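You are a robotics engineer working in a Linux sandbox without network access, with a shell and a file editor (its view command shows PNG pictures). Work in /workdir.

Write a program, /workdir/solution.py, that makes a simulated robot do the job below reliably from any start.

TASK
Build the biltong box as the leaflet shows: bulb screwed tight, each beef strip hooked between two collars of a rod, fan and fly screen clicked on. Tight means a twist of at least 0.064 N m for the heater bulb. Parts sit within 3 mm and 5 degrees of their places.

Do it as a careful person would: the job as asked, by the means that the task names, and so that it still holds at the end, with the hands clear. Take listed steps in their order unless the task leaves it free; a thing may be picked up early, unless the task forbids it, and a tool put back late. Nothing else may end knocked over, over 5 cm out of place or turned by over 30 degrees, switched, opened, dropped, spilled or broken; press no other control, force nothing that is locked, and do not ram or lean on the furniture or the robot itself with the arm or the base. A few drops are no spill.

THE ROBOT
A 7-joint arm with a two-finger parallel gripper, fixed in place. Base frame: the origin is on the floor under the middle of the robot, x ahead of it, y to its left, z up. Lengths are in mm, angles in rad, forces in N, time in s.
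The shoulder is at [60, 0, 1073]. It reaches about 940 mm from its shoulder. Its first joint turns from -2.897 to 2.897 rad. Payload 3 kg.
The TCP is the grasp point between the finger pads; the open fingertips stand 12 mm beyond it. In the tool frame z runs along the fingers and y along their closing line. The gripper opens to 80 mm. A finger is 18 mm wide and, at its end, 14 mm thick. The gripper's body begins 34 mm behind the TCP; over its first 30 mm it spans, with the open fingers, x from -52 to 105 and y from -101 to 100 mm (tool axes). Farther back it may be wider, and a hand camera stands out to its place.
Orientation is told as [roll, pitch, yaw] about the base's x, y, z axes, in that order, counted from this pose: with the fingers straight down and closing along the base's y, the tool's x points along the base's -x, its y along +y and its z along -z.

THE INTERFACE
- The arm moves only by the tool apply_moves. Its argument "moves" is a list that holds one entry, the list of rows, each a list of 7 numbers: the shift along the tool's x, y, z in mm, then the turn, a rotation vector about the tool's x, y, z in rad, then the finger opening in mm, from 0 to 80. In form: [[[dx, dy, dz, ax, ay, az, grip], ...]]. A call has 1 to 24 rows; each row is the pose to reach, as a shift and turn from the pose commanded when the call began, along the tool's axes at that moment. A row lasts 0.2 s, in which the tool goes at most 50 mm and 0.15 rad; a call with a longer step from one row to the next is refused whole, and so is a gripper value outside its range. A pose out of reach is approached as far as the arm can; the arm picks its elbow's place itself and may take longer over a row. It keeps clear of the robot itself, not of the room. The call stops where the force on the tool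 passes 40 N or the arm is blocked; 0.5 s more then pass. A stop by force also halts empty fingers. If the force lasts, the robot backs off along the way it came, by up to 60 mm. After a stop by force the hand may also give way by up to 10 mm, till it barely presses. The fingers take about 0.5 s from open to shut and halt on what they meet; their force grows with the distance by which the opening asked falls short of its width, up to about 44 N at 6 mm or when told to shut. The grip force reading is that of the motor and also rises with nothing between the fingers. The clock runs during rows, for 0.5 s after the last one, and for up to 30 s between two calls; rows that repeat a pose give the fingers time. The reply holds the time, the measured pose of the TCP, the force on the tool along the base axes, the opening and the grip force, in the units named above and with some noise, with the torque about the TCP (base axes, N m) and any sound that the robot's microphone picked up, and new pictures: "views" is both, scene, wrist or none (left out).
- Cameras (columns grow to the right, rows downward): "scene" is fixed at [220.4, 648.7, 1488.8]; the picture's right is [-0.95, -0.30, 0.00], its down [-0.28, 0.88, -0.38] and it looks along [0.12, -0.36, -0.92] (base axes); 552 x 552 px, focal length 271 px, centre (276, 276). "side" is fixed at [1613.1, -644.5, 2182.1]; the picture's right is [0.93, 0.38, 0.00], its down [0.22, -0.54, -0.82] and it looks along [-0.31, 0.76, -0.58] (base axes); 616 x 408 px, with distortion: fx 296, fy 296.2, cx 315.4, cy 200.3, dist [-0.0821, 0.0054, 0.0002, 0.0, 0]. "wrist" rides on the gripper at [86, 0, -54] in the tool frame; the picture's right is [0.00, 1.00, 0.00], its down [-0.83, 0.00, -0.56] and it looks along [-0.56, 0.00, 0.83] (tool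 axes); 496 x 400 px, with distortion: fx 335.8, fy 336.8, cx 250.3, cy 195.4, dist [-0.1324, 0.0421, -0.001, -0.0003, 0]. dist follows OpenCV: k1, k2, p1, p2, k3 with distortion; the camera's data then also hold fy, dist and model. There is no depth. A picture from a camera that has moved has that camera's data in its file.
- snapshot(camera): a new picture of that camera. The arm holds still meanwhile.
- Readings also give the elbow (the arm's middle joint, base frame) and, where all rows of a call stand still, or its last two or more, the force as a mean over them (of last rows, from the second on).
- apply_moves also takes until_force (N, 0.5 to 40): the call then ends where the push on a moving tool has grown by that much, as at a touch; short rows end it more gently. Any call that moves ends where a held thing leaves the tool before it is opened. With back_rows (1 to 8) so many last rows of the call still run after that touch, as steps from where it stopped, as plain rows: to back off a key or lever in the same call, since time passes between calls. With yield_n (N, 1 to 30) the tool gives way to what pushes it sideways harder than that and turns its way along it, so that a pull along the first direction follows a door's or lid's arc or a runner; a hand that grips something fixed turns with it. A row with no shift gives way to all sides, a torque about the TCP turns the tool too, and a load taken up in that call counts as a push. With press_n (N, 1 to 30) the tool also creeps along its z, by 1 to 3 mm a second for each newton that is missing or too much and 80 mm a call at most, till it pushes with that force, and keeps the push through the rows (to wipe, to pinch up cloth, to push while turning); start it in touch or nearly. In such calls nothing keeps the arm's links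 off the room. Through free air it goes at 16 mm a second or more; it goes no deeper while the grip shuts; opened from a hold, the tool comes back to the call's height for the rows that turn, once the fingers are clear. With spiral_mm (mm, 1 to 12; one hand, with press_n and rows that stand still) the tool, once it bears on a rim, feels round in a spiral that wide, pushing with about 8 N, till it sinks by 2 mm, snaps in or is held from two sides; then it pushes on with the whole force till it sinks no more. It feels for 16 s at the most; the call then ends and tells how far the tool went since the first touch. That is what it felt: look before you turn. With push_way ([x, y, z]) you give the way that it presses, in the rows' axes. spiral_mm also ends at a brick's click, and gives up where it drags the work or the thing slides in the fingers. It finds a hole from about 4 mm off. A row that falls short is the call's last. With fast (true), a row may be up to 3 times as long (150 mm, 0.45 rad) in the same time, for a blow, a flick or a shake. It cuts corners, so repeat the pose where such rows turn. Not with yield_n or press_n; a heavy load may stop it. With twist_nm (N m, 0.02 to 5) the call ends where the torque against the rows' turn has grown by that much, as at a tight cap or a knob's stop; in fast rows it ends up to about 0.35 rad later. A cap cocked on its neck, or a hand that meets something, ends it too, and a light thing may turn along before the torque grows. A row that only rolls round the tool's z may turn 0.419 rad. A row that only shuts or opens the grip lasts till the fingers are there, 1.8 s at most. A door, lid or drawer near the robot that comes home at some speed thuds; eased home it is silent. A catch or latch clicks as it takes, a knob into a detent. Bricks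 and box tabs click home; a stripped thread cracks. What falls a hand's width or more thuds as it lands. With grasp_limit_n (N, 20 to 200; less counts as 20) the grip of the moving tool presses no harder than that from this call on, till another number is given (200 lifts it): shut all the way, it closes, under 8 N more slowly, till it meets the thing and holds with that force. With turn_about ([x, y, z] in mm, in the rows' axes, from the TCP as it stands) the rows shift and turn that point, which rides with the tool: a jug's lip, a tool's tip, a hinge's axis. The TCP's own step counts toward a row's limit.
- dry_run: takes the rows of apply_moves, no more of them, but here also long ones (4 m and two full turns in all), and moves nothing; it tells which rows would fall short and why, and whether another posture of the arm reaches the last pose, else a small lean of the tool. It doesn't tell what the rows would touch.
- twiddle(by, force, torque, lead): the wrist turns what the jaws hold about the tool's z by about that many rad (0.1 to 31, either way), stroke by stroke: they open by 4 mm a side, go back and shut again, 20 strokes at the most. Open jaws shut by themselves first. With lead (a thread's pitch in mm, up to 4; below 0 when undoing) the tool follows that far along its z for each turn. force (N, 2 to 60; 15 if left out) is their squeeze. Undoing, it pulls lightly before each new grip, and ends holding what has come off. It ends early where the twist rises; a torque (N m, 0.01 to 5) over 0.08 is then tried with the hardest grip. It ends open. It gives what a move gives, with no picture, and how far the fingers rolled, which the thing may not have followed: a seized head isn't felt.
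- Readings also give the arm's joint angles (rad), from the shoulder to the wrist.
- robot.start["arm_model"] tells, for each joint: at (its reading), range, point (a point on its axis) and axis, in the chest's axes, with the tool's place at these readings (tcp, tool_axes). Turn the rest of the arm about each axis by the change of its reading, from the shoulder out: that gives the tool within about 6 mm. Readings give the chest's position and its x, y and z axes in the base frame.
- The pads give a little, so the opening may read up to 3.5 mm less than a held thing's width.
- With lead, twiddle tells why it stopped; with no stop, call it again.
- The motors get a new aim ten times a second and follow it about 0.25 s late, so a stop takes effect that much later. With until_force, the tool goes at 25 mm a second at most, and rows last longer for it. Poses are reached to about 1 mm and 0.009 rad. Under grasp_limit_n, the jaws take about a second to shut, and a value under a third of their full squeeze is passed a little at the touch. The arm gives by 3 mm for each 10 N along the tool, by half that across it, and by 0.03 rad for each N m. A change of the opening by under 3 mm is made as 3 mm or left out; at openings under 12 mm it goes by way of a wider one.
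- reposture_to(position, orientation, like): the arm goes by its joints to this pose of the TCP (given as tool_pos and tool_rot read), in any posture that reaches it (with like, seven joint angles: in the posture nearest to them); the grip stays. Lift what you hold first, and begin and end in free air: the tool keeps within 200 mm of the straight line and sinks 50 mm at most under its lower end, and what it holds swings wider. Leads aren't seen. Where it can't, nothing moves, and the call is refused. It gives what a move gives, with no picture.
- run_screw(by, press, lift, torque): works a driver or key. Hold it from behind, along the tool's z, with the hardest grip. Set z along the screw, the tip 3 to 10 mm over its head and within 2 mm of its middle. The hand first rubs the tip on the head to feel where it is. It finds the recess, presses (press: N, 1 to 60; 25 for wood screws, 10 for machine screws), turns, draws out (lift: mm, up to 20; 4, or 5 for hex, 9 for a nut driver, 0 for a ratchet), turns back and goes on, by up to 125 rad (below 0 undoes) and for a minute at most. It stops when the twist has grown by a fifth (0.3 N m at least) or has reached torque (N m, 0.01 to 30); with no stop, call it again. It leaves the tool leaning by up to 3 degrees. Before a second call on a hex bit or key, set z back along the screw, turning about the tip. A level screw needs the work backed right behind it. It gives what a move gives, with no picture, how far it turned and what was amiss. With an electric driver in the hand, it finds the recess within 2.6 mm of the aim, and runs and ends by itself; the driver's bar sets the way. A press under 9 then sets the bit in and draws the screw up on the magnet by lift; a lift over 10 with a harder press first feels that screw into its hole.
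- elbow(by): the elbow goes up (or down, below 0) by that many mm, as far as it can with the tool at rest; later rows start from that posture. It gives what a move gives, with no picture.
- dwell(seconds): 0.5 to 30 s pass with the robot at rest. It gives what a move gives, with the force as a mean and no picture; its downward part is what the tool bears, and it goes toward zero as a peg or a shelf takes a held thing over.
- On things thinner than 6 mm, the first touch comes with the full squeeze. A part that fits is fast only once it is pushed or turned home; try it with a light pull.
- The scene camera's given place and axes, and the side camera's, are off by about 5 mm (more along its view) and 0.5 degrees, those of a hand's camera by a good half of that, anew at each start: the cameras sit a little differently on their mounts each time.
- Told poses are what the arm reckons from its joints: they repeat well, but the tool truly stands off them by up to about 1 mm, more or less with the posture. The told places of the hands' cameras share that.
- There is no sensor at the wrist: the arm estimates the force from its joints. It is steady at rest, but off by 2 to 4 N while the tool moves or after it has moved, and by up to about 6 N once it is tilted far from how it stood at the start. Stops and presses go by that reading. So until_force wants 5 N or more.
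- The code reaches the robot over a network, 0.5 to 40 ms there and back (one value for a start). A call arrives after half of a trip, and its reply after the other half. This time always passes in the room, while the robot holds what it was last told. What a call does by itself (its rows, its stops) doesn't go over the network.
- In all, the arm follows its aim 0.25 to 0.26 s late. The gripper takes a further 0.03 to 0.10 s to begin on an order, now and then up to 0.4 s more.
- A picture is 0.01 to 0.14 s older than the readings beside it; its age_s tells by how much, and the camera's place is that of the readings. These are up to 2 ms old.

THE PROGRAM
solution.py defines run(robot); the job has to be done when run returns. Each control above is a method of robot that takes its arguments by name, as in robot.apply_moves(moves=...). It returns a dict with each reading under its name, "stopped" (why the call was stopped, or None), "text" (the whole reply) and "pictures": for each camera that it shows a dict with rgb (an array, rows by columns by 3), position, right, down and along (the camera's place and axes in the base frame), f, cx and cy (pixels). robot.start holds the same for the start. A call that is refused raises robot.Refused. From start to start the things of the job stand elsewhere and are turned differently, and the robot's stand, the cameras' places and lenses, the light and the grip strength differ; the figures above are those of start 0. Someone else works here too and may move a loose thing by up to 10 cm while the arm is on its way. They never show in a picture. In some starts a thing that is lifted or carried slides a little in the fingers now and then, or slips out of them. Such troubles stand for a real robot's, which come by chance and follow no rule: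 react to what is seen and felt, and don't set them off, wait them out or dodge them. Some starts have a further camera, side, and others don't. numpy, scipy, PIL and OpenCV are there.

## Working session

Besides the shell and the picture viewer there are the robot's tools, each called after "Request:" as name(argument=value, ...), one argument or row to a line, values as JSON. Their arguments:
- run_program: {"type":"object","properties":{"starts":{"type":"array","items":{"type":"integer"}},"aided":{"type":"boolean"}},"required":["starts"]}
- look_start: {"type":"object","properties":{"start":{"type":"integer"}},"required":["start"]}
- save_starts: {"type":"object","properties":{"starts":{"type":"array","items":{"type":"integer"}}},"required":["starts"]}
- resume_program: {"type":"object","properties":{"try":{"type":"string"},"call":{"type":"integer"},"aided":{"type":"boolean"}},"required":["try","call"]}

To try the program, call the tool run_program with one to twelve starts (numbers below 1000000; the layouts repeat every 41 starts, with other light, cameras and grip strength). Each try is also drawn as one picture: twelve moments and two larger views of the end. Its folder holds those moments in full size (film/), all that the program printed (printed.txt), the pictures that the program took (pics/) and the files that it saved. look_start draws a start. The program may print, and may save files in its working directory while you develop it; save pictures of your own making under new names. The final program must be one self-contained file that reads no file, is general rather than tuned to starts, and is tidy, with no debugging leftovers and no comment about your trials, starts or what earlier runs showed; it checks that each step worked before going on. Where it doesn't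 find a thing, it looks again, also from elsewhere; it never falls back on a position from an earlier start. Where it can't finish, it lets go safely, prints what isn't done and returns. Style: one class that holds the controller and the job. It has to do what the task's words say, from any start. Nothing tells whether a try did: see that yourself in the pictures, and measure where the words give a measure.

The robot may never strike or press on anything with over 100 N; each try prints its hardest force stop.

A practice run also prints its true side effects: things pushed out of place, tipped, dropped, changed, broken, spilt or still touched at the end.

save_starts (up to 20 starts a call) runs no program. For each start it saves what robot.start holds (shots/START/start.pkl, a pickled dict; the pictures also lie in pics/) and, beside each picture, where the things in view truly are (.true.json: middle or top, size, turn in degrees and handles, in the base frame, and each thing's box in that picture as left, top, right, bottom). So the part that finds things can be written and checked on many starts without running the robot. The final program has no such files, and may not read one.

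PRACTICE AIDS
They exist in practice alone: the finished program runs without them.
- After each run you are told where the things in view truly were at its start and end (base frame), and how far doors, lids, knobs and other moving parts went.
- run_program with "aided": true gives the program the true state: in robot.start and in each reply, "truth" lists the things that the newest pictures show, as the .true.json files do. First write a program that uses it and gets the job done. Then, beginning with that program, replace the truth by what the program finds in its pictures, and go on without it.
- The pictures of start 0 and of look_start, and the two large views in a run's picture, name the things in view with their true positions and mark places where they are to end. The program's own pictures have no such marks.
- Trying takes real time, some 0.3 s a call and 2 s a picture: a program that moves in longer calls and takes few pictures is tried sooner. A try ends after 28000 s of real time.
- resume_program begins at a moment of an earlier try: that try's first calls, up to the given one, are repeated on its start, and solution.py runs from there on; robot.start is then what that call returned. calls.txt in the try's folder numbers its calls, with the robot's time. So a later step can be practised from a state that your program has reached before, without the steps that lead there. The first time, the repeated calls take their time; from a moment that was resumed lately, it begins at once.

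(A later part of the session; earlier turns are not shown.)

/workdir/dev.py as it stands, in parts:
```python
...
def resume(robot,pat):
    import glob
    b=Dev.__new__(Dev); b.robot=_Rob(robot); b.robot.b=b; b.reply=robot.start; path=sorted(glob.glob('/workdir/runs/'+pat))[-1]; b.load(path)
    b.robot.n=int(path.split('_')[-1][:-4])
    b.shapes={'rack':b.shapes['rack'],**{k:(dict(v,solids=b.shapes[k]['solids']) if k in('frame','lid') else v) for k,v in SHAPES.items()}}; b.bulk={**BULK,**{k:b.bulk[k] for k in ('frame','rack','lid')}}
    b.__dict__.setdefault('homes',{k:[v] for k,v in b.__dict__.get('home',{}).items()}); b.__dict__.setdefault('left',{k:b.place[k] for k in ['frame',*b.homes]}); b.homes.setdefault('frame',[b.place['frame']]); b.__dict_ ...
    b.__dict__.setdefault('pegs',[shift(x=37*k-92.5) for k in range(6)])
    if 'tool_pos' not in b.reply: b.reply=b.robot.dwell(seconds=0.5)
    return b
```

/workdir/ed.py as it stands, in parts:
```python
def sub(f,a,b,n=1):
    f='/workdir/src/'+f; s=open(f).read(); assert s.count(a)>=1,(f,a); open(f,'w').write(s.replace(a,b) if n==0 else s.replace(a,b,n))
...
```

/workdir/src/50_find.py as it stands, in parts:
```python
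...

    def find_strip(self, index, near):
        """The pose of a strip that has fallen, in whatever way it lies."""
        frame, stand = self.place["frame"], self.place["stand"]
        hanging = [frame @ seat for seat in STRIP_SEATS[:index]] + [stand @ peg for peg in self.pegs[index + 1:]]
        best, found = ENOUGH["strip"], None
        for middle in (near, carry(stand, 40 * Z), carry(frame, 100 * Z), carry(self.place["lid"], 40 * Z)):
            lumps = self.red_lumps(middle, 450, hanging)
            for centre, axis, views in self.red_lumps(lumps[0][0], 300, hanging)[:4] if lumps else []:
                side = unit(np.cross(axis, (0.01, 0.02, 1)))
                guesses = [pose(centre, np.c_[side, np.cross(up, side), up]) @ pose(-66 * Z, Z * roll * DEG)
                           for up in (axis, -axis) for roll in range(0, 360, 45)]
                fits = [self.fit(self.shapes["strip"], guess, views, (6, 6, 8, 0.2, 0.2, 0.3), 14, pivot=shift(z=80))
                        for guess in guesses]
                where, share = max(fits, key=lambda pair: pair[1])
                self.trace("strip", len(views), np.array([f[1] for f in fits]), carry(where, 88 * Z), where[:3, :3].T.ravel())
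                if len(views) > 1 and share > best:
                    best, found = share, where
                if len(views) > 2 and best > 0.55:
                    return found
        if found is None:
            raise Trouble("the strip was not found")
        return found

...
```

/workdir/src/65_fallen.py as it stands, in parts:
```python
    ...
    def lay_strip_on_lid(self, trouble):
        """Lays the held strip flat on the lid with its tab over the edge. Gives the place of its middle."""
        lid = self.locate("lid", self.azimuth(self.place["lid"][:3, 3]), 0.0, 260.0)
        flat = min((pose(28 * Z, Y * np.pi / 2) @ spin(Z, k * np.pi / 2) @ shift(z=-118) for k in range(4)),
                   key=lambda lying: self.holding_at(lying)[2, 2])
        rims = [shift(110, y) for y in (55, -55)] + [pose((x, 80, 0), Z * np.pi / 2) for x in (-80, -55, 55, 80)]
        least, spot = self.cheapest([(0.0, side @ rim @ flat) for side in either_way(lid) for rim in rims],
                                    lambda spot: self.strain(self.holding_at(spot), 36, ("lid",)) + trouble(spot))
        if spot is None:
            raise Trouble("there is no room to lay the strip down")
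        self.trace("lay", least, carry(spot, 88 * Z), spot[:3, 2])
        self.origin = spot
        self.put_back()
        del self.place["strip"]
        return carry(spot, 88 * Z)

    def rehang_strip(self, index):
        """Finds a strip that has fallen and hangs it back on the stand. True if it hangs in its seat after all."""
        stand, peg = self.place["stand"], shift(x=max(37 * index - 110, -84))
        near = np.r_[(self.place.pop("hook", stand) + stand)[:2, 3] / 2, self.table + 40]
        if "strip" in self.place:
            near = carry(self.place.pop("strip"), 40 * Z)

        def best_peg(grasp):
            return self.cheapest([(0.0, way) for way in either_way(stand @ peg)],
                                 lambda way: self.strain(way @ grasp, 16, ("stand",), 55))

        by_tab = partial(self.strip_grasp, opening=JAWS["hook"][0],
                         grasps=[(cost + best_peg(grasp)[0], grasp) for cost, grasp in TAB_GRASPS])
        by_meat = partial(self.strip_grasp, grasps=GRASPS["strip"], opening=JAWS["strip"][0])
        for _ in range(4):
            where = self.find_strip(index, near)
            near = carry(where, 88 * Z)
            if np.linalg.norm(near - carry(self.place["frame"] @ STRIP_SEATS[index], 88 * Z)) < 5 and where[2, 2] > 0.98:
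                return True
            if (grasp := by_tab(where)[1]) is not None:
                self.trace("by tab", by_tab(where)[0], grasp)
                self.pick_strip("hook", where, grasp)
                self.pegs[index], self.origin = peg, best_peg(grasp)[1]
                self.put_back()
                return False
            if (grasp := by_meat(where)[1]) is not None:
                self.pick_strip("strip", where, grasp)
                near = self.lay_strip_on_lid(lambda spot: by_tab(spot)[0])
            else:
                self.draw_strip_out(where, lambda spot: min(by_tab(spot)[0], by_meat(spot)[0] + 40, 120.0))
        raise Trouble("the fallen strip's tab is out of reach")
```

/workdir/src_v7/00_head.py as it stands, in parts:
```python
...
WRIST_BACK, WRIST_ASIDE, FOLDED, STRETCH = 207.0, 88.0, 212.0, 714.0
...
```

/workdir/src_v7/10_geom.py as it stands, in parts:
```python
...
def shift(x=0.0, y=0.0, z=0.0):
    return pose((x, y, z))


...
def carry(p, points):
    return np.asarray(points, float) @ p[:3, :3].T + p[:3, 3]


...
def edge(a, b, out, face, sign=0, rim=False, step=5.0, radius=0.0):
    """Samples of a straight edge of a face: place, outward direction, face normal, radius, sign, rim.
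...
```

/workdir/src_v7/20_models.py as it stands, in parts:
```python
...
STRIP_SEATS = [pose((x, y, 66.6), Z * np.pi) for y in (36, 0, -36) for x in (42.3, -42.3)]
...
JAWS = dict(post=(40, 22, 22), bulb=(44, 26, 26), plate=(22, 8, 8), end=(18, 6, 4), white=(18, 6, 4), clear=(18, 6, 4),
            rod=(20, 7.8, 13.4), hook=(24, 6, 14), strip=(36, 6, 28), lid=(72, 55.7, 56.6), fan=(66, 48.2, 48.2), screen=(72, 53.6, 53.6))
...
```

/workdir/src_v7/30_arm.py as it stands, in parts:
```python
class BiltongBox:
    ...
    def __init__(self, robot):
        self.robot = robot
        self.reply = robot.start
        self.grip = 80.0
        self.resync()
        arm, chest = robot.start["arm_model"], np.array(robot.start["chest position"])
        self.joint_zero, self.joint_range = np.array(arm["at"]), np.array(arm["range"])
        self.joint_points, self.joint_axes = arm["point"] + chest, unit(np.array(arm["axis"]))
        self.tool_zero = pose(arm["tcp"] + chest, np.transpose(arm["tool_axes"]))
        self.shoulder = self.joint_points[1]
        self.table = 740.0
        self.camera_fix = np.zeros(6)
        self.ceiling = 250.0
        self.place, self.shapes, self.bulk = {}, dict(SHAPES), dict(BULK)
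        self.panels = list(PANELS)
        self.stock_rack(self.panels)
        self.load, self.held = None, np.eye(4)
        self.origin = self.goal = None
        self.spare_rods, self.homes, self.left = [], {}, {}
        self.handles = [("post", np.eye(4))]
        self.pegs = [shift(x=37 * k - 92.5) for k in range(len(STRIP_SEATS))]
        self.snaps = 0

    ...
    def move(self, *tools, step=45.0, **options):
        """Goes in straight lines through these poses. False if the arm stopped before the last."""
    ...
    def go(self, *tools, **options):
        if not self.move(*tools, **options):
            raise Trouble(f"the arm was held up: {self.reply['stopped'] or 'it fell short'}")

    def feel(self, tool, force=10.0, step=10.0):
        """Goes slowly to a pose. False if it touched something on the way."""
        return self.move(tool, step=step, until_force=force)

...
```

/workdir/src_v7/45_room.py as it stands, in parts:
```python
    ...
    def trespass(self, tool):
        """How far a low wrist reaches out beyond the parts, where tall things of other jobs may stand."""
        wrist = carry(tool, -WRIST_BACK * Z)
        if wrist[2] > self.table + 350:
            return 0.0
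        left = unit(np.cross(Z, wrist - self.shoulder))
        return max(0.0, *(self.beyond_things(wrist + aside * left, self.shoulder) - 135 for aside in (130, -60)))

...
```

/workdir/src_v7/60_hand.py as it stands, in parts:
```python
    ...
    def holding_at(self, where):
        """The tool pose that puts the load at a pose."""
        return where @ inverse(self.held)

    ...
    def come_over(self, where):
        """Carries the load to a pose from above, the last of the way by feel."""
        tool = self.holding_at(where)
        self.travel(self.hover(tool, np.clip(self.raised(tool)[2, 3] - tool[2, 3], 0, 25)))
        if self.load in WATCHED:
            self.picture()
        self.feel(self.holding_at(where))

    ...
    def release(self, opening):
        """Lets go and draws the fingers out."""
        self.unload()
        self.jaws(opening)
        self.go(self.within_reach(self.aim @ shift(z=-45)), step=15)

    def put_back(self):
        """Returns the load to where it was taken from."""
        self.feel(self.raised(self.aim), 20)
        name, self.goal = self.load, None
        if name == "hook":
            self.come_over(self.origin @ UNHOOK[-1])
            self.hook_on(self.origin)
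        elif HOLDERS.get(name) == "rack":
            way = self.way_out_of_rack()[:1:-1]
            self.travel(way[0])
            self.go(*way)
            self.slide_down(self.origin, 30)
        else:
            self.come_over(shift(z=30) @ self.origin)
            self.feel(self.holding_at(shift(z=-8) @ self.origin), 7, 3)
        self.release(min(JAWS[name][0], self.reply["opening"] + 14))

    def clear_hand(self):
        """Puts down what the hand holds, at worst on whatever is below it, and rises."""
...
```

```bash
cd /workdir && python3 - <<'E'
from ed import *
sub('65_fallen.py','''        near = np.r_[(self.place.pop("hook", stand) + stand)[:2, 3] / 2, self.table + 40]
        if "strip" in self.place:
            near = carry(self.place.pop("strip"), 40 * Z)
''','''        for name in self.place.keys() & {"hook", "strip"}:
            self.fallen = np.r_[self.place.pop(name)[:2, 3], self.table + 40]
''')
sub('65_fallen.py','''            where = self.find_strip(index, near)
            near = carry(where, 88 * Z)
            if np.linalg.norm(near - carry(self.place["frame"] @ STRIP_SEATS[index], 88 * Z)) < 5 and where[2, 2] > 0.98:
                return True
''','''            where = self.find_strip(index)
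            self.fallen = carry(where, 88 * Z)
            astray = np.linalg.norm(self.fallen - carry(self.place["frame"] @ STRIP_SEATS[index], 88 * Z))
            if astray < 5 and where[2, 2] > 0.98:
                return True
''')
sub('65_fallen.py','''                near = self.lay_strip_on_lid(lambda spot: by_tab(spot)[0])''','''                self.lay_strip_on_lid(lambda spot: by_tab(spot)[0])''')
sub('65_fallen.py','''with its tab over the edge. Gives the place of its middle."""''','''with its tab over the edge."""''')
sub('65_fallen.py','''        self.origin = spot
        self.put_back()
        del self.place["strip"]
        return carry(spot, 88 * Z)''','''        self.set_down(spot)
        del self.place["strip"]
        self.fallen = carry(spot, 88 * Z)''')
sub('50_find.py','def find_strip(self, index, near):','def find_strip(self, index):')
sub('50_find.py','''        for middle in (near, carry(stand, 40 * Z), carry(frame, 100 * Z), carry(self.place["lid"], 40 * Z)):
''','''        middles = [self.fallen, carry(stand, 40 * Z), carry(frame, 100 * Z), carry(self.place["lid"], 40 * Z)]
        for middle in middles[self.fallen is None:]:
''')
sub('60_hand.py','''        else:
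            self.come_over(shift(z=30) @ self.origin)
            self.feel(self.holding_at(shift(z=-8) @ self.origin), 7, 3)
        self.release(min(JAWS[name][0], self.reply["opening"] + 14))
''','''        else:
            return self.set_down(self.origin)
        self.release(min(JAWS[name][0], self.reply["opening"] + 14))
''')
sub('60_hand.py','''    def put_back(self):''','''    def set_down(self, where):
        """Lets the load down at a pose till it rests there, and lets go."""
        self.come_over(shift(z=30) @ where)
        self.feel(self.holding_at(shift(z=-8) @ where), 7, 3)
        self.release(min(JAWS[self.load][0], self.reply["opening"] + 14))

    def put_back(self):''')
sub('30_arm.py','''        self.origin = self.goal = None
''','''        self.origin = self.goal = self.fallen = None
        self.barred = []
''')
sub('30_arm.py','''        if not self.move(*tools, **options):
            raise''','''        if not self.move(*tools, **options):
            self.barred.append(carry(self.tool, -WRIST_BACK * Z))
            raise''')
sub('45_room.py','''        """How far a low wrist reaches out beyond the parts, where tall things of other jobs may stand."""
        wrist = carry(tool, -WRIST_BACK * Z)
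        if wrist[2] > self.table + 350:
''','''        """How far the wrist comes to where the arm was held up, or low beyond the parts, where tall things may stand."""
        wrist = carry(tool, -WRIST_BACK * Z)
        if any(np.linalg.norm(wrist - point) < 70 for point in self.barred):
            return 40.0
        if wrist[2] > self.table + 350:
''')
E
sed -i "s/    b.__dict__.setdefault('pegs'/    b.__dict__.setdefault('barred',[]); b.__dict__.setdefault('fallen',None); b.__dict__.setdefault('pegs'/" dev.py; cat exp.py; cat build.sh; ./build.sh exp.py; python3 -c "import solution"
```

```text
TAGS='survey bulb tight plate reach panel0 panel1 panel2 rod0 rod1 rod2 strip0 strip1 strip2 strip3 strip4 strip5 panel3 lid fan fanclick screen screenclick'.split()
def play(b,after=None,until=None):
    S=list(zip(TAGS,b.steps()))
    if after: S=S[TAGS.index(after)+1:]
    try:
        for n,st in S:
            b.tag=n
            if not b.persist(*st): print('GAVE UP',n); b.trace('GAVE UP'); break
            b.dump(n)
            if n==until: break
        else: print('DONE')
        b.clear_hand()
    finally: b.save()
def run(robot): play(Dev(robot))
#!/bin/bash
# build.sh [experiment.py]
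cd /workdir
if [ -z "$1" ]; then cat src/*.py > solution.py; else cat src/*.py dev.py "$1" > solution.py; fi
cat src/*.py > lib.py
python3 -m py_compile solution.py
```

Request:
run_program(
  starts=[15,18,44,45,46,47,48,49,50,51,52,53],
  aided=true,
)

```text
start 15: the program ran to its end; ended at 1357 s after 732 calls; force stops 0; side effects: none; picture: runs/050_start15/film.png
truly, at the start (base frame, mm): biltong box frame middle [468.0, 434.0, 852.0], turned 155.0 degrees; drip plate middle [619.0, 265.0, 749.0], turned 45.0 degrees; notched end panel middle [360.0, 673.0, 852.0], turned -44.0 degrees; notched end panel middle [388.0, 702.0, 852.0], turned -44.0 degrees; clear front panel middle [416.0, 731.0, 852.0], turned -44.0 degrees; white back panel middle [443.0, 759.0, 852.0], turned -44.0 degrees; hanging rod middle [292.0, 287.0, 758.0], turned -37.0 degrees; hanging rod middle [314.0, 316.0, 758.0], turned -37.0 degrees; hanging rod middle [336.0, 345.0, 758.0], turned -37.0 degrees; hooked beef strip middle [646.0, 135.0, 828.0], turned 42.0 degrees; hooked beef strip middle [673.0, 160.0, 828.0], turned 42.0 degrees; hooked beef strip middle [701.0, 185.0, 828.0], turned 42.0 degrees; hooked beef strip middle [728.0, 209.0, 828.0], turned 42.0 degrees; hooked beef strip middle [756.0, 234.0, 828.0], turned 42.0 degrees; hooked beef strip middle [783.0, 259.0, 828.0], turned 42.0 degrees; biltong box lid middle [192.0, 590.0, 754.0], turned -72.0 degrees
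truly, at the end (base frame, mm): biltong box frame middle [459.0, 457.0, 852.0], turned 154.0 degrees; notched end panel middle [370.0, 500.0, 864.0], turned -116.0 degrees; notched end panel middle [547.0, 412.0, 864.0], turned -117.0 degrees; white back panel middle [428.0, 393.0, 864.0], turned 154.0 degrees; hanging rod middle [442.0, 423.0, 932.0], turned -27.0 degrees; biltong box lid middle [459.0, 457.0, 971.0], turned -26.0 degrees; small round fan middle [459.0, 457.0, 989.0], turned -75.0 degrees; teal fly screen middle [459.0, 457.0, 1000.0], turned -16.0 degrees; panel rack middle [375.0, 686.0, 761.0], turned -64.0 degrees; rod rest middle [289.0, 283.0, 750.0], turned -41.0 degrees; biltong box leaflet middle [771.0, 556.0, 873.0], turned -53.0 degrees; bulb stand middle [434.0, 204.0, 748.0], turned -16.0 degrees
the fan: the fan slipped out of the fingers
DONE

start 18: the program ran to its end; ended at 2384 s after 1240 calls; force stops 2, the hardest at 51 N; side effects: none; picture: runs/050_start18/film.png
truly, at the start (base frame, mm): biltong box frame middle [434.0, 557.0, 852.0], turned -130.0 degrees; drip plate middle [584.0, 423.0, 749.0], turned -127.0 degrees; notched end panel middle [323.0, 775.0, 852.0], turned -46.0 degrees; notched end panel middle [352.0, 803.0, 852.0], turned -46.0 degrees; clear front panel middle [380.0, 831.0, 852.0], turned -46.0 degrees; white back panel middle [409.0, 858.0, 852.0], turned -46.0 degrees; hanging rod middle [242.0, 404.0, 758.0], turned -37.0 degrees; hanging rod middle [264.0, 432.0, 758.0], turned -37.0 degrees; hanging rod middle [286.0, 461.0, 758.0], turned -37.0 degrees; hooked beef strip middle [584.0, 244.0, 828.0], turned 44.0 degrees; hooked beef strip middle [611.0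, 269.0, 828.0], turned 44.0 degrees; hooked beef strip middle [637.0, 295.0, 828.0], turned 44.0 degrees; hooked beef strip middle [664.0, 321.0, 828.0], turned 44.0 degrees; hooked beef strip middle [690.0, 347.0, 828.0], turned 44.0 degrees; hooked beef strip middle [716.0, 373.0, 828.0], turned 44.0 degrees; biltong box lid middle [142.0, 746.0, 754.0], turned -56.0 degrees
truly, at the end (base frame, mm): biltong box frame middle [408.0, 540.0, 852.0], turned -132.0 degrees; drip plate middle [408.0, 539.0, 823.0], turned 48.0 degrees; notched end panel middle [343.0, 465.0, 864.0], turned -42.0 degrees; notched end panel middle [475.0, 613.0, 864.0], turned -42.0 degrees; clear front panel middle [353.0, 798.0, 852.0], turned -58.0 degrees; white back panel middle [461.0, 493.0, 864.0], turned -132.0 degrees; hanging rod middle [435.0, 515.0, 932.0], turned -132.0 degrees; hanging rod middle [408.0, 540.0, 932.0], turned -132.0 degrees; hanging rod middle [382.0, 563.0, 932.0], turned -132.0 degrees; hooked beef strip middle [408.0, 485.0, 895.0], turned 48.0 degrees; hooked beef strip middle [464.0, 547.0, 895.0], turned 48.0 degrees; hooked beef strip middle [381.0, 508.0, 895.0], turned 48.0 degrees; hooked beef strip middle [651.0, 309.0, 828.0], turned 44.0 degrees; hooked beef strip middle [690.0, 347.0, 828.0], turned 44.0 degrees; hooked beef strip middle [716.0, 373.0, 828.0], turned 44.0 degrees; biltong box lid middle [142.0, 746.0, 754.0], turned -56.0 degrees
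strip 3: the hook slipped out of the fingers
strip 4: the hook slipped out of the fingers
strip 4: the arm was held up: stopped in row 15: the force on the tool passed its limit at 51 N (the readings are from after the stop); the commanded pose is now the measured one
strip 4: the arm was held up: stopped in row 13: the force on the tool passed its limit at 40 N (the readings are from after the stop); the commanded pose is now the measured one
strip 4: the hook did not catch
strip 4: the frame was not found
GAVE UP strip3

start 44: the program ran to its end; ended at 1290 s after 693 calls; force stops 0; side effects: none; picture: runs/050_start44/film.png
truly, at the start (base frame, mm): biltong box frame middle [470.0, 454.0, 852.0], turned 140.0 degrees; drip plate middle [674.0, 324.0, 749.0], turned 45.0 degrees; notched end panel middle [299.0, 647.0, 852.0], turned -57.0 degrees; notched end panel middle [332.0, 669.0, 852.0], turned -57.0 degrees; clear front panel middle [366.0, 691.0, 852.0], turned -57.0 degrees; white back panel middle [399.0, 713.0, 852.0], turned -57.0 degrees; hanging rod middle [317.0, 315.0, 758.0], turned -53.0 degrees; hanging rod middle [346.0, 337.0, 758.0], turned -53.0 degrees; hanging rod middle [375.0, 359.0, 758.0], turned -53.0 degrees; hooked beef strip middle [638.0, 113.0, 828.0], turned 47.0 degrees; hooked beef strip middle [663.0, 140.0, 828.0], turned 47.0 degrees; hooked beef strip middle [689.0, 167.0, 828.0], turned 47.0 degrees; hooked beef strip middle [714.0, 194.0, 828.0], turned 47.0 degrees; hooked beef strip middle [740.0, 221.0, 828.0], turned 47.0 degrees; hooked beef strip middle [765.0, 248.0, 828.0], turned 47.0 degrees; biltong box lid middle [136.0, 552.0, 754.0], turned 150.0 degrees
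truly, at the end (base frame, mm): biltong box frame middle [470.0, 454.0, 852.0], turned 140.0 degrees; notched end panel middle [393.0, 517.0, 864.0], turned -130.0 degrees; clear front panel middle [514.0, 506.0, 864.0], turned 140.0 degrees; white back panel middle [424.0, 400.0, 864.0], turned 140.0 degrees; biltong box lid middle [467.0, 453.0, 971.0], turned 140.0 degrees; small round fan middle [467.0, 453.0, 989.0], turned -11.0 degrees; teal fly screen middle [467.0, 453.0, 1000.0], turned -107.0 degrees; rod rest middle [311.0, 314.0, 750.0], turned -65.0 degrees; biltong box leaflet middle [777.0, 537.0, 873.0], turned -47.0 degrees; panel rack middle [350.0, 681.0, 761.0], turned -57.0 degrees
the drip plate: the plate slipped out of the fingers
DONE

start 45: the program ran to its end; ended at 1472 s after 714 calls; force stops 0; side effects: none; picture: runs/050_start45/film.png
truly, at the start (base frame, mm): biltong box frame middle [447.0, 633.0, 852.0], turned 137.0 degrees; drip plate middle [644.0, 493.0, 749.0], turned 46.0 degrees; notched end panel middle [249.0, 812.0, 852.0], turned -67.0 degrees; notched end panel middle [286.0, 828.0, 852.0], turned -67.0 degrees; clear front panel middle [323.0, 843.0, 852.0], turned -67.0 degrees; white back panel middle [359.0, 859.0, 852.0], turned -67.0 degrees; hanging rod middle [305.0, 435.0, 758.0], turned -28.0 degrees; hanging rod middle [322.0, 467.0, 758.0], turned -28.0 degrees; hanging rod middle [338.0, 499.0, 758.0], turned -28.0 degrees; hooked beef strip middle [602.0, 286.0, 828.0], turned 39.0 degrees; hooked beef strip middle [631.0, 309.0, 828.0], turned 39.0 degrees; hooked beef strip middle [660.0, 332.0, 828.0], turned 39.0 degrees; hooked beef strip middle [689.0, 356.0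, 828.0], turned 39.0 degrees; hooked beef strip middle [718.0, 379.0, 828.0], turned 39.0 degrees; hooked beef strip middle [746.0, 402.0, 828.0], turned 39.0 degrees; biltong box lid middle [94.0, 735.0, 754.0], turned -54.0 degrees
truly, at the end (base frame, mm): biltong box frame middle [432.0, 612.0, 852.0], turned 129.0 degrees; white back panel middle [377.0, 566.0, 864.0], turned 129.0 degrees; biltong box lid middle [430.0, 608.0, 971.0], turned -51.0 degrees; small round fan middle [430.0, 608.0, 989.0], turned 49.0 degrees; teal fly screen middle [430.0, 608.0, 1000.0], turned -17.0 degrees; rod rest middle [303.0, 429.0, 750.0], turned -28.0 degrees; panel rack middle [288.0, 808.0, 761.0], turned -83.0 degrees; biltong box leaflet middle [696.0, 788.0, 873.0], turned -48.0 degrees
DONE

start 46: the program ran to its end; ended at 2909 s after 1606 calls; force stops 0; side effects: none; picture: runs/050_start46/film.png
truly, at the start (base frame, mm): biltong box frame middle [789.0, 142.0, 852.0], turned 79.0 degrees; drip plate middle [728.0, -66.0, 749.0], turned 0.0 degrees; notched end panel middle [770.0, 380.0, 852.0], turned -88.0 degrees; notched end panel middle [810.0, 381.0, 852.0], turned -88.0 degrees; clear front panel middle [850.0, 383.0, 852.0], turned -88.0 degrees; white back panel middle [889.0, 384.0, 852.0], turned -88.0 degrees; hanging rod middle [542.0, 137.0, 758.0], turned -100.0 degrees; hanging rod middle [578.0, 131.0, 758.0], turned -100.0 degrees; hanging rod middle [613.0, 125.0, 758.0], turned -100.0 degrees; hooked beef strip middle [632.0, -195.0, 828.0], turned -4.0 degrees; hooked beef strip middle [668.0, -197.0, 828.0], turned -4.0 degrees; hooked beef strip middle [705.0, -200.0, 828.0], turned -4.0 degrees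; hooked beef strip middle [742.0, -202.0, 828.0], turned -4.0 degrees; hooked beef strip middle [779.0, -204.0, 828.0], turned -4.0 degrees; hooked beef strip middle [816.0, -207.0, 828.0], turned -4.0 degrees; biltong box lid middle [618.0, 430.0, 754.0], turned -74.0 degrees
truly, at the end (base frame, mm): biltong box frame middle [755.0, 150.0, 852.0], turned 83.0 degrees; drip plate middle [753.0, 149.0, 823.0], turned 83.0 degrees; notched end panel middle [767.0, 248.0, 864.0], turned 173.0 degrees; notched end panel middle [742.0, 51.0, 864.0], turned 173.0 degrees; clear front panel middle [809.0, 376.0, 852.0], turned -100.0 degrees; white back panel middle [685.0, 158.0, 864.0], turned -97.0 degrees; hanging rod middle [718.0, 154.0, 932.0], turned -97.0 degrees; hanging rod middle [754.0, 149.0, 932.0], turned -97.0 degrees; hanging rod middle [790.0, 145.0, 932.0], turned -97.0 degrees; hooked beef strip middle [688.0, -212.0, 812.0], turned -4.0 degrees; hooked beef strip middle [739.0, -181.0, 828.0], turned -8.0 degrees; hooked beef strip middle [775.0, -186.0, 828.0], turned -8.0 degrees; biltong box lid middle [598.0, 424.0, 754.0], turned -90.0 degrees; small round fan middle [517.0, -168.0, 755.0], turned -82.0 degrees; teal fly screen middle [549.0, -244.0, 746.0], turned -97.0 degrees; panel rack middle [792.0, 379.0, 761.0], turned -100.0 degrees
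the drip plate: the plate slipped out of the fingers
strip 3: the hook slipped out of the fingers
strip 3: the fallen strip is out of reach
strip 3: the hook did not catch
strip 3: the fallen strip is out of reach
strip 3: the strip was not found
GAVE UP strip2

start 47: the program ran to its end; ended at 1579 s after 792 calls; force stops 0; side effects: none; picture: runs/050_start47/film.png
truly, at the start (base frame, mm): biltong box frame middle [536.0, 470.0, 852.0], turned -45.0 degrees; drip plate middle [643.0, 281.0, 749.0], turned 43.0 degrees; notched end panel middle [342.0, 692.0, 852.0], turned -74.0 degrees; notched end panel middle [380.0, 702.0, 852.0], turned -74.0 degrees; clear front panel middle [419.0, 713.0, 852.0], turned -74.0 degrees; white back panel middle [457.0, 724.0, 852.0], turned -74.0 degrees; hanging rod middle [341.0, 339.0, 758.0], turned -64.0 degrees; hanging rod middle [373.0, 355.0, 758.0], turned -64.0 degrees; hanging rod middle [405.0, 371.0, 758.0], turned -64.0 degrees; hooked beef strip middle [677.0, 130.0, 828.0], turned 46.0 degrees; hooked beef strip middle [702.0, 157.0, 828.0], turned 46.0 degrees; hooked beef strip middle [728.0, 183.0, 828.0], turned 46.0 degrees; hooked beef strip middle [754.0, 210.0, 828.0], turned 46.0 degrees; hooked beef strip middle [779.0, 237.0, 828.0], turned 46.0 degrees; hooked beef strip middle [805.0, 263.0, 828.0], turned 46.0 degrees; biltong box lid middle [199.0, 561.0, 754.0], turned -71.0 degrees
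truly, at the end (base frame, mm): biltong box frame middle [537.0, 470.0, 852.0], turned -45.0 degrees; drip plate middle [539.0, 471.0, 823.0], turned -45.0 degrees; notched end panel middle [608.0, 401.0, 864.0], turned -135.0 degrees; notched end panel middle [469.0, 542.0, 864.0], turned -135.0 degrees; clear front panel middle [404.0, 693.0, 852.0], turned -93.0 degrees; white back panel middle [587.0, 520.0, 864.0], turned 135.0 degrees; hanging rod middle [564.0, 497.0, 932.0], turned 135.0 degrees; hanging rod middle [538.0, 472.0, 932.0], turned 135.0 degrees; hanging rod middle [513.0, 446.0, 932.0], turned 135.0 degrees; hooked beef strip middle [589.0, 255.0, 748.0], turned -177.0 degrees; hooked beef strip middle [728.0, 183.0, 828.0], turned 46.0 degrees; hooked beef strip middle [754.0, 210.0, 828.0], turned 46.0 degrees; hooked beef strip middle [779.0, 237.0, 828.0], turned 46.0 degrees; hooked beef strip middle [805.0, 263.0, 828.0], turned 46.0 degrees; biltong box lid middle [199.0, 561.0, 754.0], turned -71.0 degrees; small round fan middle [561.0, 120.0, 755.0], turned -41.0 degrees
strip 2: the hook slipped out of the fingers
strip 2: the arm was held up: it fell short
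strip 2: the fallen strip could not be picked up
strip 2: the arm was held up: it fell short
strip 2: the arm was held up: it fell short
GAVE UP strip1

start 48: the program ran to its end; ended at 1467 s after 768 calls; force stops 0; side effects: none; picture: runs/050_start48/film.png
truly, at the start (base frame, mm): biltong box frame middle [424.0, 427.0, 852.0], turned -27.0 degrees; drip plate middle [554.0, 263.0, 749.0], turned 43.0 degrees; notched end panel middle [280.0, 682.0, 852.0], turned -48.0 degrees; notched end panel middle [309.0, 709.0, 852.0], turned -48.0 degrees; clear front panel middle [339.0, 735.0, 852.0], turned -48.0 degrees; white back panel middle [368.0, 762.0, 852.0], turned -48.0 degrees; hanging rod middle [261.0, 262.0, 758.0], turned -46.0 degrees; hanging rod middle [287.0, 287.0, 758.0], turned -46.0 degrees; hanging rod middle [313.0, 312.0, 758.0], turned -46.0 degrees; hooked beef strip middle [572.0, 119.0, 828.0], turned 45.0 degrees; hooked beef strip middle [598.0, 145.0, 828.0], turned 45.0 degrees; hooked beef strip middle [624.0, 172.0, 828.0], turned 45.0 degrees; hooked beef strip middle [650.0, 198.0, 828.0], turned 45.0 degrees; hooked beef strip middle [676.0, 224.0, 828.0], turned 45.0 degrees; hooked beef strip middle [702.0, 251.0, 828.0], turned 45.0 degrees; biltong box lid middle [110.0, 532.0, 754.0], turned -52.0 degrees
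truly, at the end (base frame, mm): biltong box frame middle [415.0, 437.0, 852.0], turned -40.0 degrees; notched end panel middle [341.0, 502.0, 864.0], turned -130.0 degrees; clear front panel middle [372.0, 386.0, 864.0], turned -40.0 degrees; white back panel middle [461.0, 491.0, 864.0], turned -40.0 degrees; biltong box lid middle [417.0, 438.0, 971.0], turned -40.0 degrees; small round fan middle [417.0, 438.0, 989.0], turned 48.0 degrees; teal fly screen middle [417.0, 438.0, 1000.0], turned -24.0 degrees; rod rest middle [287.0, 287.0, 750.0], turned -47.0 degrees; biltong box leaflet middle [711.0, 457.0, 873.0], turned -45.0 degrees; panel rack middle [316.0, 692.0, 761.0], turned -48.0 degrees; hook stand middle [637.0, 185.0, 806.0], turned 45.0 degrees
the drip plate: the plate slipped out of the fingers
the drip plate: there is no room to take hold of the plate
the drip plate: the plate slipped out of the fingers
the lid: the lid slipped out of the fingers
DONE

start 49: the program ran to its end; ended at 1324 s after 719 calls; force stops 0; side effects: none; picture: runs/050_start49/film.png
truly, at the start (base frame, mm): biltong box frame middle [413.0, 361.0, 852.0], turned -45.0 degrees; drip plate middle [610.0, 267.0, 749.0], turned 49.0 degrees; notched end panel middle [292.0, 571.0, 852.0], turned -28.0 degrees; notched end panel middle [311.0, 606.0, 852.0], turned -28.0 degrees; clear front panel middle [330.0, 642.0, 852.0], turned -28.0 degrees; white back panel middle [349.0, 677.0, 852.0], turned -28.0 degrees; hanging rod middle [272.0, 230.0, 758.0], turned -50.0 degrees; hanging rod middle [299.0, 253.0, 758.0], turned -50.0 degrees; hanging rod middle [327.0, 276.0, 758.0], turned -50.0 degrees; hooked beef strip middle [605.0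, 73.0, 828.0], turned 42.0 degrees; hooked beef strip middle [632.0, 98.0, 828.0], turned 42.0 degrees; hooked beef strip middle [660.0, 122.0, 828.0], turned 42.0 degrees; hooked beef strip middle [687.0, 147.0, 828.0], turned 42.0 degrees; hooked beef strip middle [714.0, 172.0, 828.0], turned 42.0 degrees; hooked beef strip middle [742.0, 197.0, 828.0], turned 42.0 degrees; biltong box lid middle [141.0, 517.0, 754.0], turned 133.0 degrees
truly, at the end (base frame, mm): biltong box frame middle [413.0, 361.0, 852.0], turned -45.0 degrees; clear front panel middle [366.0, 314.0, 864.0], turned -45.0 degrees; biltong box lid middle [415.0, 362.0, 971.0], turned 135.0 degrees; small round fan middle [415.0, 362.0, 989.0], turned -17.0 degrees; teal fly screen middle [415.0, 362.0, 1000.0], turned -74.0 degrees; rod rest middle [302.0, 255.0, 750.0], turned -50.0 degrees; bulb stand middle [518.0, 136.0, 748.0], turned -67.0 degrees; panel rack middle [321.0, 626.0, 761.0], turned -27.0 degrees; biltong box leaflet middle [739.0, 503.0, 873.0], turned -62.0 degrees; hook stand middle [673.0, 135.0, 806.0], turned 42.0 degrees
strip 1: the hook did not catch
DONE

start 50: the program ran to its end; ended at 1511 s after 840 calls; force stops 0; side effects: none; picture: runs/050_start50/film.png
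truly, at the start (base frame, mm): biltong box frame middle [490.0, 347.0, 852.0], turned -51.0 degrees; drip plate middle [626.0, 209.0, 749.0], turned 47.0 degrees; notched end panel middle [340.0, 519.0, 852.0], turned -15.0 degrees; notched end panel middle [350.0, 558.0, 852.0], turned -15.0 degrees; clear front panel middle [361.0, 596.0, 852.0], turned -15.0 degrees; white back panel middle [372.0, 635.0, 852.0], turned -15.0 degrees; hanging rod middle [313.0, 217.0, 758.0], turned -28.0 degrees; hanging rod middle [330.0, 248.0, 758.0], turned -28.0 degrees; hanging rod middle [347.0, 280.0, 758.0], turned -28.0 degrees; hooked beef strip middle [656.0, 48.0, 828.0], turned 50.0 degrees; hooked beef strip middle [679.0, 76.0, 828.0], turned 50.0 degrees; hooked beef strip middle [703.0, 105.0, 828.0], turned 50.0 degrees; hooked beef strip middle [727.0, 133.0, 828.0], turned 50.0 degrees; hooked beef strip middle [750.0, 162.0, 828.0], turned 50.0 degrees; hooked beef strip middle [774.0, 190.0, 828.0], turned 50.0 degrees; biltong box lid middle [161.0, 476.0, 754.0], turned -44.0 degrees
truly, at the end (base frame, mm): biltong box frame middle [493.0, 346.0, 852.0], turned -53.0 degrees; drip plate middle [494.0, 347.0, 823.0], turned 127.0 degrees; notched end panel middle [554.0, 268.0, 864.0], turned 37.0 degrees; notched end panel middle [434.0, 426.0, 864.0], turned 37.0 degrees; clear front panel middle [439.0, 305.0, 864.0], turned 127.0 degrees; white back panel middle [549.0, 389.0, 864.0], turned -53.0 degrees; hanging rod middle [523.0, 368.0, 932.0], turned -53.0 degrees; hanging rod middle [466.0, 325.0, 932.0], turned -53.0 degrees; hooked beef strip middle [441.0, 358.0, 895.0], turned 127.0 degrees; biltong box lid middle [496.0, 347.0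, 971.0], turned -53.0 degrees; small round fan middle [496.0, 347.0, 989.0], turned 4.0 degrees; teal fly screen middle [496.0, 347.0, 1000.0], turned 5.0 degrees; bulb stand middle [494.0, 130.0, 748.0], turned -42.0 degrees; rod rest middle [320.0, 230.0, 750.0], turned -28.0 degrees; biltong box leaflet middle [790.0, 438.0, 873.0], turned -42.0 degrees; panel rack middle [356.0, 578.0, 761.0], turned -15.0 degrees
strip 2: the hook slipped out of the fingers
the lid: the lid did not go into its seat
DONE

start 51: the program ran to its end; ended at 1248 s after 688 calls; force stops 0; side effects: none; picture: runs/050_start51/film.png
truly, at the start (base frame, mm): biltong box frame middle [370.0, -393.0, 852.0], turned -137.0 degrees; drip plate middle [190.0, -511.0, 749.0], turned -41.0 degrees; notched end panel middle [608.0, -249.0, 852.0], turned -147.0 degrees; notched end panel middle [630.0, -283.0, 852.0], turned -147.0 degrees; clear front panel middle [651.0, -316.0, 852.0], turned -147.0 degrees; white back panel middle [673.0, -350.0, 852.0], turned -147.0 degrees; hanging rod middle [217.0, -213.0, 758.0], turned -133.0 degrees; hanging rod middle [243.0, -238.0, 758.0], turned -133.0 degrees; hanging rod middle [270.0, -262.0, 758.0], turned -133.0 degrees; hooked beef strip middle [82.0, -567.0, 828.0], turned -47.0 degrees; hooked beef strip middle [107.0, -594.0, 828.0], turned -47.0 degrees; hooked beef strip middle [132.0, -622.0, 828.0], turned -47.0 degrees; hooked beef strip middle [157.0, -649.0, 828.0], turned -47.0 degrees; hooked beef strip middle [182.0, -676.0, 828.0], turned -47.0 degrees; hooked beef strip middle [207.0, -703.0, 828.0], turned -47.0 degrees; biltong box lid middle [467.0, -96.0, 754.0], turned 136.0 degrees
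truly, at the end (base frame, mm): biltong box frame middle [377.0, -398.0, 852.0], turned -141.0 degrees; notched end panel middle [301.0, -463.0, 864.0], turned 129.0 degrees; notched end panel middle [455.0, -337.0, 864.0], turned 129.0 degrees; clear front panel middle [334.0, -345.0, 864.0], turned 39.0 degrees; white back panel middle [422.0, -453.0, 864.0], turned 39.0 degrees; biltong box lid middle [379.0, -400.0, 971.0], turned 39.0 degrees; small round fan middle [379.0, -400.0, 989.0], turned -62.0 degrees; teal fly screen middle [379.0, -400.0, 1000.0], turned -97.0 degrees; rod rest middle [246.0, -239.0, 750.0], turned -129.0 degrees; biltong box leaflet middle [524.0, -672.0, 873.0], turned -124.0 degrees; bulb stand middle [110.0, -374.0, 748.0], turned -148.0 degrees; panel rack middle [642.0, -302.0, 761.0], turned -148.0 degrees; hook stand middle [145.0, -635.0, 806.0], turned -47.0 degrees
DONE

start 52: the program ran to its end; ended at 1265 s after 688 calls; force stops 0; side effects: none; picture: runs/050_start52/film.png
truly, at the start (base frame, mm): biltong box frame middle [380.0, 486.0, 852.0], turned -47.0 degrees; drip plate middle [612.0, 387.0, 749.0], turned 36.0 degrees; notched end panel middle [274.0, 690.0, 852.0], turned -29.0 degrees; notched end panel middle [294.0, 724.0, 852.0], turned -29.0 degrees; clear front panel middle [314.0, 759.0, 852.0], turned -29.0 degrees; white back panel middle [333.0, 794.0, 852.0], turned -29.0 degrees; hanging rod middle [253.0, 336.0, 758.0], turned -48.0 degrees; hanging rod middle [280.0, 360.0, 758.0], turned -48.0 degrees; hanging rod middle [306.0, 384.0, 758.0], turned -48.0 degrees; hooked beef strip middle [598.0, 183.0, 828.0], turned 48.0 degrees; hooked beef strip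 middle [623.0, 210.0, 828.0], turned 48.0 degrees; hooked beef strip middle [647.0, 238.0, 828.0], turned 48.0 degrees; hooked beef strip middle [672.0, 265.0, 828.0], turned 48.0 degrees; hooked beef strip middle [697.0, 293.0, 828.0], turned 48.0 degrees; hooked beef strip middle [721.0, 320.0, 828.0], turned 48.0 degrees; biltong box lid middle [102.0, 560.0, 754.0], turned -51.0 degrees
truly, at the end (base frame, mm): biltong box frame middle [380.0, 485.0, 852.0], turned -47.0 degrees; notched end panel middle [449.0, 413.0, 864.0], turned -137.0 degrees; notched end panel middle [315.0, 559.0, 864.0], turned -137.0 degrees; clear front panel middle [331.0, 439.0, 864.0], turned -47.0 degrees; white back panel middle [433.0, 533.0, 864.0], turned 133.0 degrees; hanging rod middle [382.0, 486.0, 932.0], turned -47.0 degrees; hanging rod middle [356.0, 461.0, 932.0], turned -47.0 degrees; biltong box lid middle [383.0, 486.0, 971.0], turned -47.0 degrees; small round fan middle [383.0, 486.0, 989.0], turned 0.0 degrees; teal fly screen middle [383.0, 486.0, 1000.0], turned -43.0 degrees; rod rest middle [249.0, 332.0, 750.0], turned -48.0 degrees; panel rack middle [286.0, 708.0, 761.0], turned -41.0 degrees; biltong box leaflet middle [716.0, 612.0, 873.0], turned -48.0 degrees; bulb stand middle [460.0, 197.0, 748.0], turned -25.0 degrees
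DONE

start 53: the program ran to its end; ended at 1544 s after 774 calls; force stops 0; side effects: none; picture: runs/050_start53/film.png
truly, at the start (base frame, mm): biltong box frame middle [403.0, 510.0, 852.0], turned -52.0 degrees; drip plate middle [523.0, 357.0, 749.0], turned 40.0 degrees; notched end panel middle [297.0, 709.0, 852.0], turned -47.0 degrees; notched end panel middle [326.0, 736.0, 852.0], turned -47.0 degrees; clear front panel middle [356.0, 763.0, 852.0], turned -47.0 degrees; white back panel middle [385.0, 790.0, 852.0], turned -47.0 degrees; hanging rod middle [278.0, 322.0, 758.0], turned -45.0 degrees; hanging rod middle [303.0, 347.0, 758.0], turned -45.0 degrees; hanging rod middle [329.0, 372.0, 758.0], turned -45.0 degrees; hooked beef strip middle [566.0, 197.0, 828.0], turned 42.0 degrees; hooked beef strip middle [594.0, 222.0, 828.0], turned 42.0 degrees; hooked beef strip middle [621.0, 247.0, 828.0], turned 42.0 degrees; hooked beef strip middle [648.0, 272.0, 828.0], turned 42.0 degrees; hooked beef strip middle [675.0, 297.0, 828.0], turned 42.0 degrees; hooked beef strip middle [703.0, 322.0, 828.0], turned 42.0 degrees; biltong box lid middle [98.0, 595.0, 754.0], turned -29.0 degrees
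truly, at the end (base frame, mm): biltong box frame middle [404.0, 511.0, 852.0], turned -52.0 degrees; drip plate middle [405.0, 513.0, 823.0], turned 128.0 degrees; notched end panel middle [466.0, 435.0, 864.0], turned -142.0 degrees; notched end panel middle [344.0, 590.0, 864.0], turned -142.0 degrees; clear front panel middle [351.0, 469.0, 864.0], turned -52.0 degrees; white back panel middle [459.0, 555.0, 864.0], turned -52.0 degrees; hanging rod middle [377.0, 490.0, 932.0], turned -52.0 degrees; hooked beef strip middle [379.0, 547.0, 895.0], turned 128.0 degrees; hooked beef strip middle [351.0, 524.0, 895.0], turned 128.0 degrees; biltong box lid middle [405.0, 512.0, 971.0], turned -52.0 degrees; small round fan middle [405.0, 512.0, 989.0], turned -21.0 degrees; teal fly screen middle [405.0, 512.0, 1000.0], turned 2.0 degrees; panel rack middle [328.0, 722.0, 761.0], turned -71.0 degrees; rod rest middle [291.0, 334.0, 750.0], turned -38.0 degrees; biltong box leaflet middle [731.0, 589.0, 873.0], turned -36.0 degrees; bulb stand middle [437.0, 251.0, 748.0], turned -34.0 degrees
the drip plate: the plate slipped out of the fingers
the drip plate: the plate did not go into its seat
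DONE
```

```bash
cd /workdir && ./S 050 18,46,47 | cut -c1-1500 | grep -v -E "^  (survey|bulb|tight|reach|panel|rod)"
```

```text
== 050_start18
  plate@188 c8 g31 E48 seat-0.6 g31 HELD(0.32,0.81,5.47,-0.47)p25 seat-0.9 sits0.8(0,-1,1)p27
  strip0@539 c19 g20 HELD(0.27,0.62,2.43,2.71)p78 hung0.0 sits0.44(1,0,-0)p80
  strip1@570 c19 g21 HELD(0.42,0.45,-1.15,2.45)p84 hung-0.6 sits0.47(-0,1,0)p85
  strip2@686 c1 g21 <585 p87 NOTE row 6: the held thing left the tool heard: thud> <585 p87 TROUBLE strip 3 the hook slipped out of the fingers> E42 E54 FOUND4v0.71[625.31,312.99,811.13]upp101 BY23.29 E69 g31 HELD(0.3,0.32,2.33,-3.11)p102 hung-0.6 c1 g21 HELD(0.27,0.62,2.29,1.9)p105 hung-0.1 sits0.37(-0,0,0)p107
  ... c1 g21 <701 p109 NOTE row 12: the held thing left the tool heard: thud> <701 p109 TROUBLE strip 4 the hook slipped out of the fingers> E37 FOUND3v0.52[468.24,462.55,796.86]upp123 FOUND2v0.44[468.68,461.68,792.31]upp123 E40 E35 FOUND3v0.51[467.97,462.44,796.7,]upp133 FOUND2v0.41[468.58,461.48,791.28]upp133 FOUND3v0.56[467.67,462.48,797.71]upp143 DRAW <817 p143 NOTE row 15: the force on the tool passed its limit at 51 N (the readings are from af> <817 p143 TROUBLE strip 4 the arm was held up: row 15: the force on the tool passed its limit a> E48 FOUND3v0.50[469.73,461.86,797.22]up0.99p157 FOUND2v0.41[469.54,461.21,792.5,]upp157 FOUND3v0.49[469.56,461.93,797.,]up0.99p167 FOUND2v0.37[469.68,460.96,791.35]upp167 E38 E37 FOUND3v0.51[469.65,461.86,797.41]up0.99p177 FOUND2v0.33[469.1,460.72,791.89]upp177 FOUND5v0.20[,12.52,1131.78,796.94]up0.31p187 FOUND5v0.42[,195.45,1112.48,759.63]upp187 FOUND5v0.23[,70.8,1128.45,765.45]up0.27p187 FOUND5v0.19[,17.11,1150.42,776.94]up-0.72p187 DRAW <966 p187 NOTE row 13: the force on the tool passed its limit at 40 N (the readings are from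 af> <966 p187 TROUBLE strip 4 the arm was held up: row 13: the force on the tool passed its limit a> FOUND3v0.51[468.98,461.91,797.23]up0.99p201 FOUND2v0.44[468.91,461.95,791.73]upp201 E42 E36 FOUND3v0.52[469.14,462.41,797.63]up0.99p211 FOUND2v0.42[469.16,461.66,791.48]upp211 FOUND2v0.23[413.79,281.49,753.87]upp211 E42 E37 FOUND3v0.52[469.33,461.68,797.28]up0.99p221 FOUND2v0.37[469.68,460.91,792.15]upp221 FO
== 050_start46
  plate@192 c12 g38 seat0.1 g38 <166 p23 NOTE row 4: the held thing left the tool> <166 p23 TROUBLE the drip plate the plate slipped out of the fingers> c19 g38 seat-1.4 sits0.88(1,-0,-0)p28
  strip0@459 c34 g21 HELD(0.39,0.68,3.97,1.38)p68 hung0.5 sits0.56(-0,2,0)p70
  strip1@490 c22 g21 hung0.3 sits0.71(-1,1,1)p75
  ... E33 c7 E58 g24 <509 p77 NOTE row 17: the held thing left the tool heard: thud> <509 p77 TROUBLE strip 3 the hook slipped out of the fingers> E43 E59 FOUND3v0.33[770.3,,25.04,789.73]up0.94p91 FOUND2v0.26[762.68,23.26,796.4,]up0.99p91 FOUND1v0.41[691.96,49.23,819.69]up-0.99p91 FOUND3v0.43[,705.18,-151.79,753.41]up-0.14p91 E56 E58 FOUND3v0.34[769.16,24.95,786.41]up0.95p101 FOUND2v0.36[763.33,25.09,786.33]upp101 FOUND1v0.42[691.71,49.44,820.81]up-0.99p101 FOUND2v0.56[,763.64,-164.74,741.24]up0.08p101 E64 E36 FOUND3v0.33[769.83,29.16,789.77]up0.96p111 <630 p111 TROUBLE strip 3 the fallen strip is out of reach> E38 E34 FOUND3v0.34[772.,,25.06,795.31]up0.94p125 FOUND2v0.32[762.5,,24.69,786.88]up0.99p125 FOUND1v0.38[691.59,47.99,818.6,]up-0.98p125 FOUND3v0.46[,762.47,-155.71,753.45]up-0.05p125 E33 E57 FOUND3v0.29[766.12,25.02,783.14]up0.93p135 FOUND3v0.30[689.43,53.34,838.47]upp135 FOUND2v0.31[763.71,24.94,789.09]upp135 FOUND1v0.45[691.93,47.5,817.84]up-0.98p135 E64 E36 FOUND3v0.38[771.2,,24.11,794.55]up0.96p145 FOUND3v0.29[694.33,50.31,883.18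]upp145 FOUND2v0.29[766.29,25.94,789.01]upp145 FOUND1v0.45[692.46,46.92,817.25]up-0.99p145 FOUND3v0.24[961.2,555.63,791.27]up0.67p155 FOUND1v0.17[978.19,577.35,755.8,]up-0.68p155 FOUND2v0.40[750.33,388.17,794.93]up0.74p155 FOUND1v0.47[802.29,386.35,763.16]up-0.72p155 DRAW E86 E35 FOUND3v0.34[770.21,24.7,790.64]up0.96p165 FOUND2v0.28[761.59,24.33,783.25]up0.99p165 FOUND2v0.45[,683.82,-158.12,742.05]up0.06p165 FOUND2v0.36[693.12,54.53,859.33
== 050_start47
  plate@187 c19 g40 HELD(0.44,0.96,4.0,-0.7)p22 E34 seat-0.5 g39 seat5.3 seat-1.4 sits0.8(0,0,1)p26
  strip0@394 c22 g23 HELD(0.59,0.59,-0.88,2.65)p57 hung-0.8 sits0.52(-1,1,0)p58
  ... c22 g23 <409 p60 NOTE row 12: the held thing left the tool heard: thud> <409 p60 TROUBLE strip 2 the hook slipped out of the fingers> E34 E38 E31 FOUND5v0.68[664.09,359.24,748.5,]up0.09p74 DRAW E48 E39 FOUND4v0.83[614.85,310.44,748.34]up0.09p84 g18 LAY41.63 <510 p85 TROUBLE strip 2 the arm was held up: it fell short> E125 E152 E32 E40 E47 FOUND4v0.80[615.12,314.9,748.69]upp99 DRAW <574 p99 NOTE row 4: the arm was blocked (forearm on something outside) the forearm leant on s> E52 E48 FOUND4v0.81[615.39,314.9,748.8,]up0.09p109 <615 p109 NOTE row 4: the arm was blocked (forearm on something outside) the forearm leant on s> <615 p109 missed strip row 4: the arm was blocked (forearm on something outside)> <615 p109 TROUBLE strip 2 the fallen strip could not be picked up> E41 E34 E40 E48 FOUND4v0.80[615.18,314.79,748.67]upp123 DRAW FOUND5v0.85[588.86,250.57,748.81]up0.08p133 g19 LAY41.67 <716 p134 TROUBLE strip 2 the arm was held up: it fell short> E184 FOUND5v0.82[589.41,250.89,748.74]up0.09p148 g19 LAY41.68 <781 p149 TROUBLE strip 2 the arm was held up: it fell short> E180 <791 p149 GAVE UP>
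```

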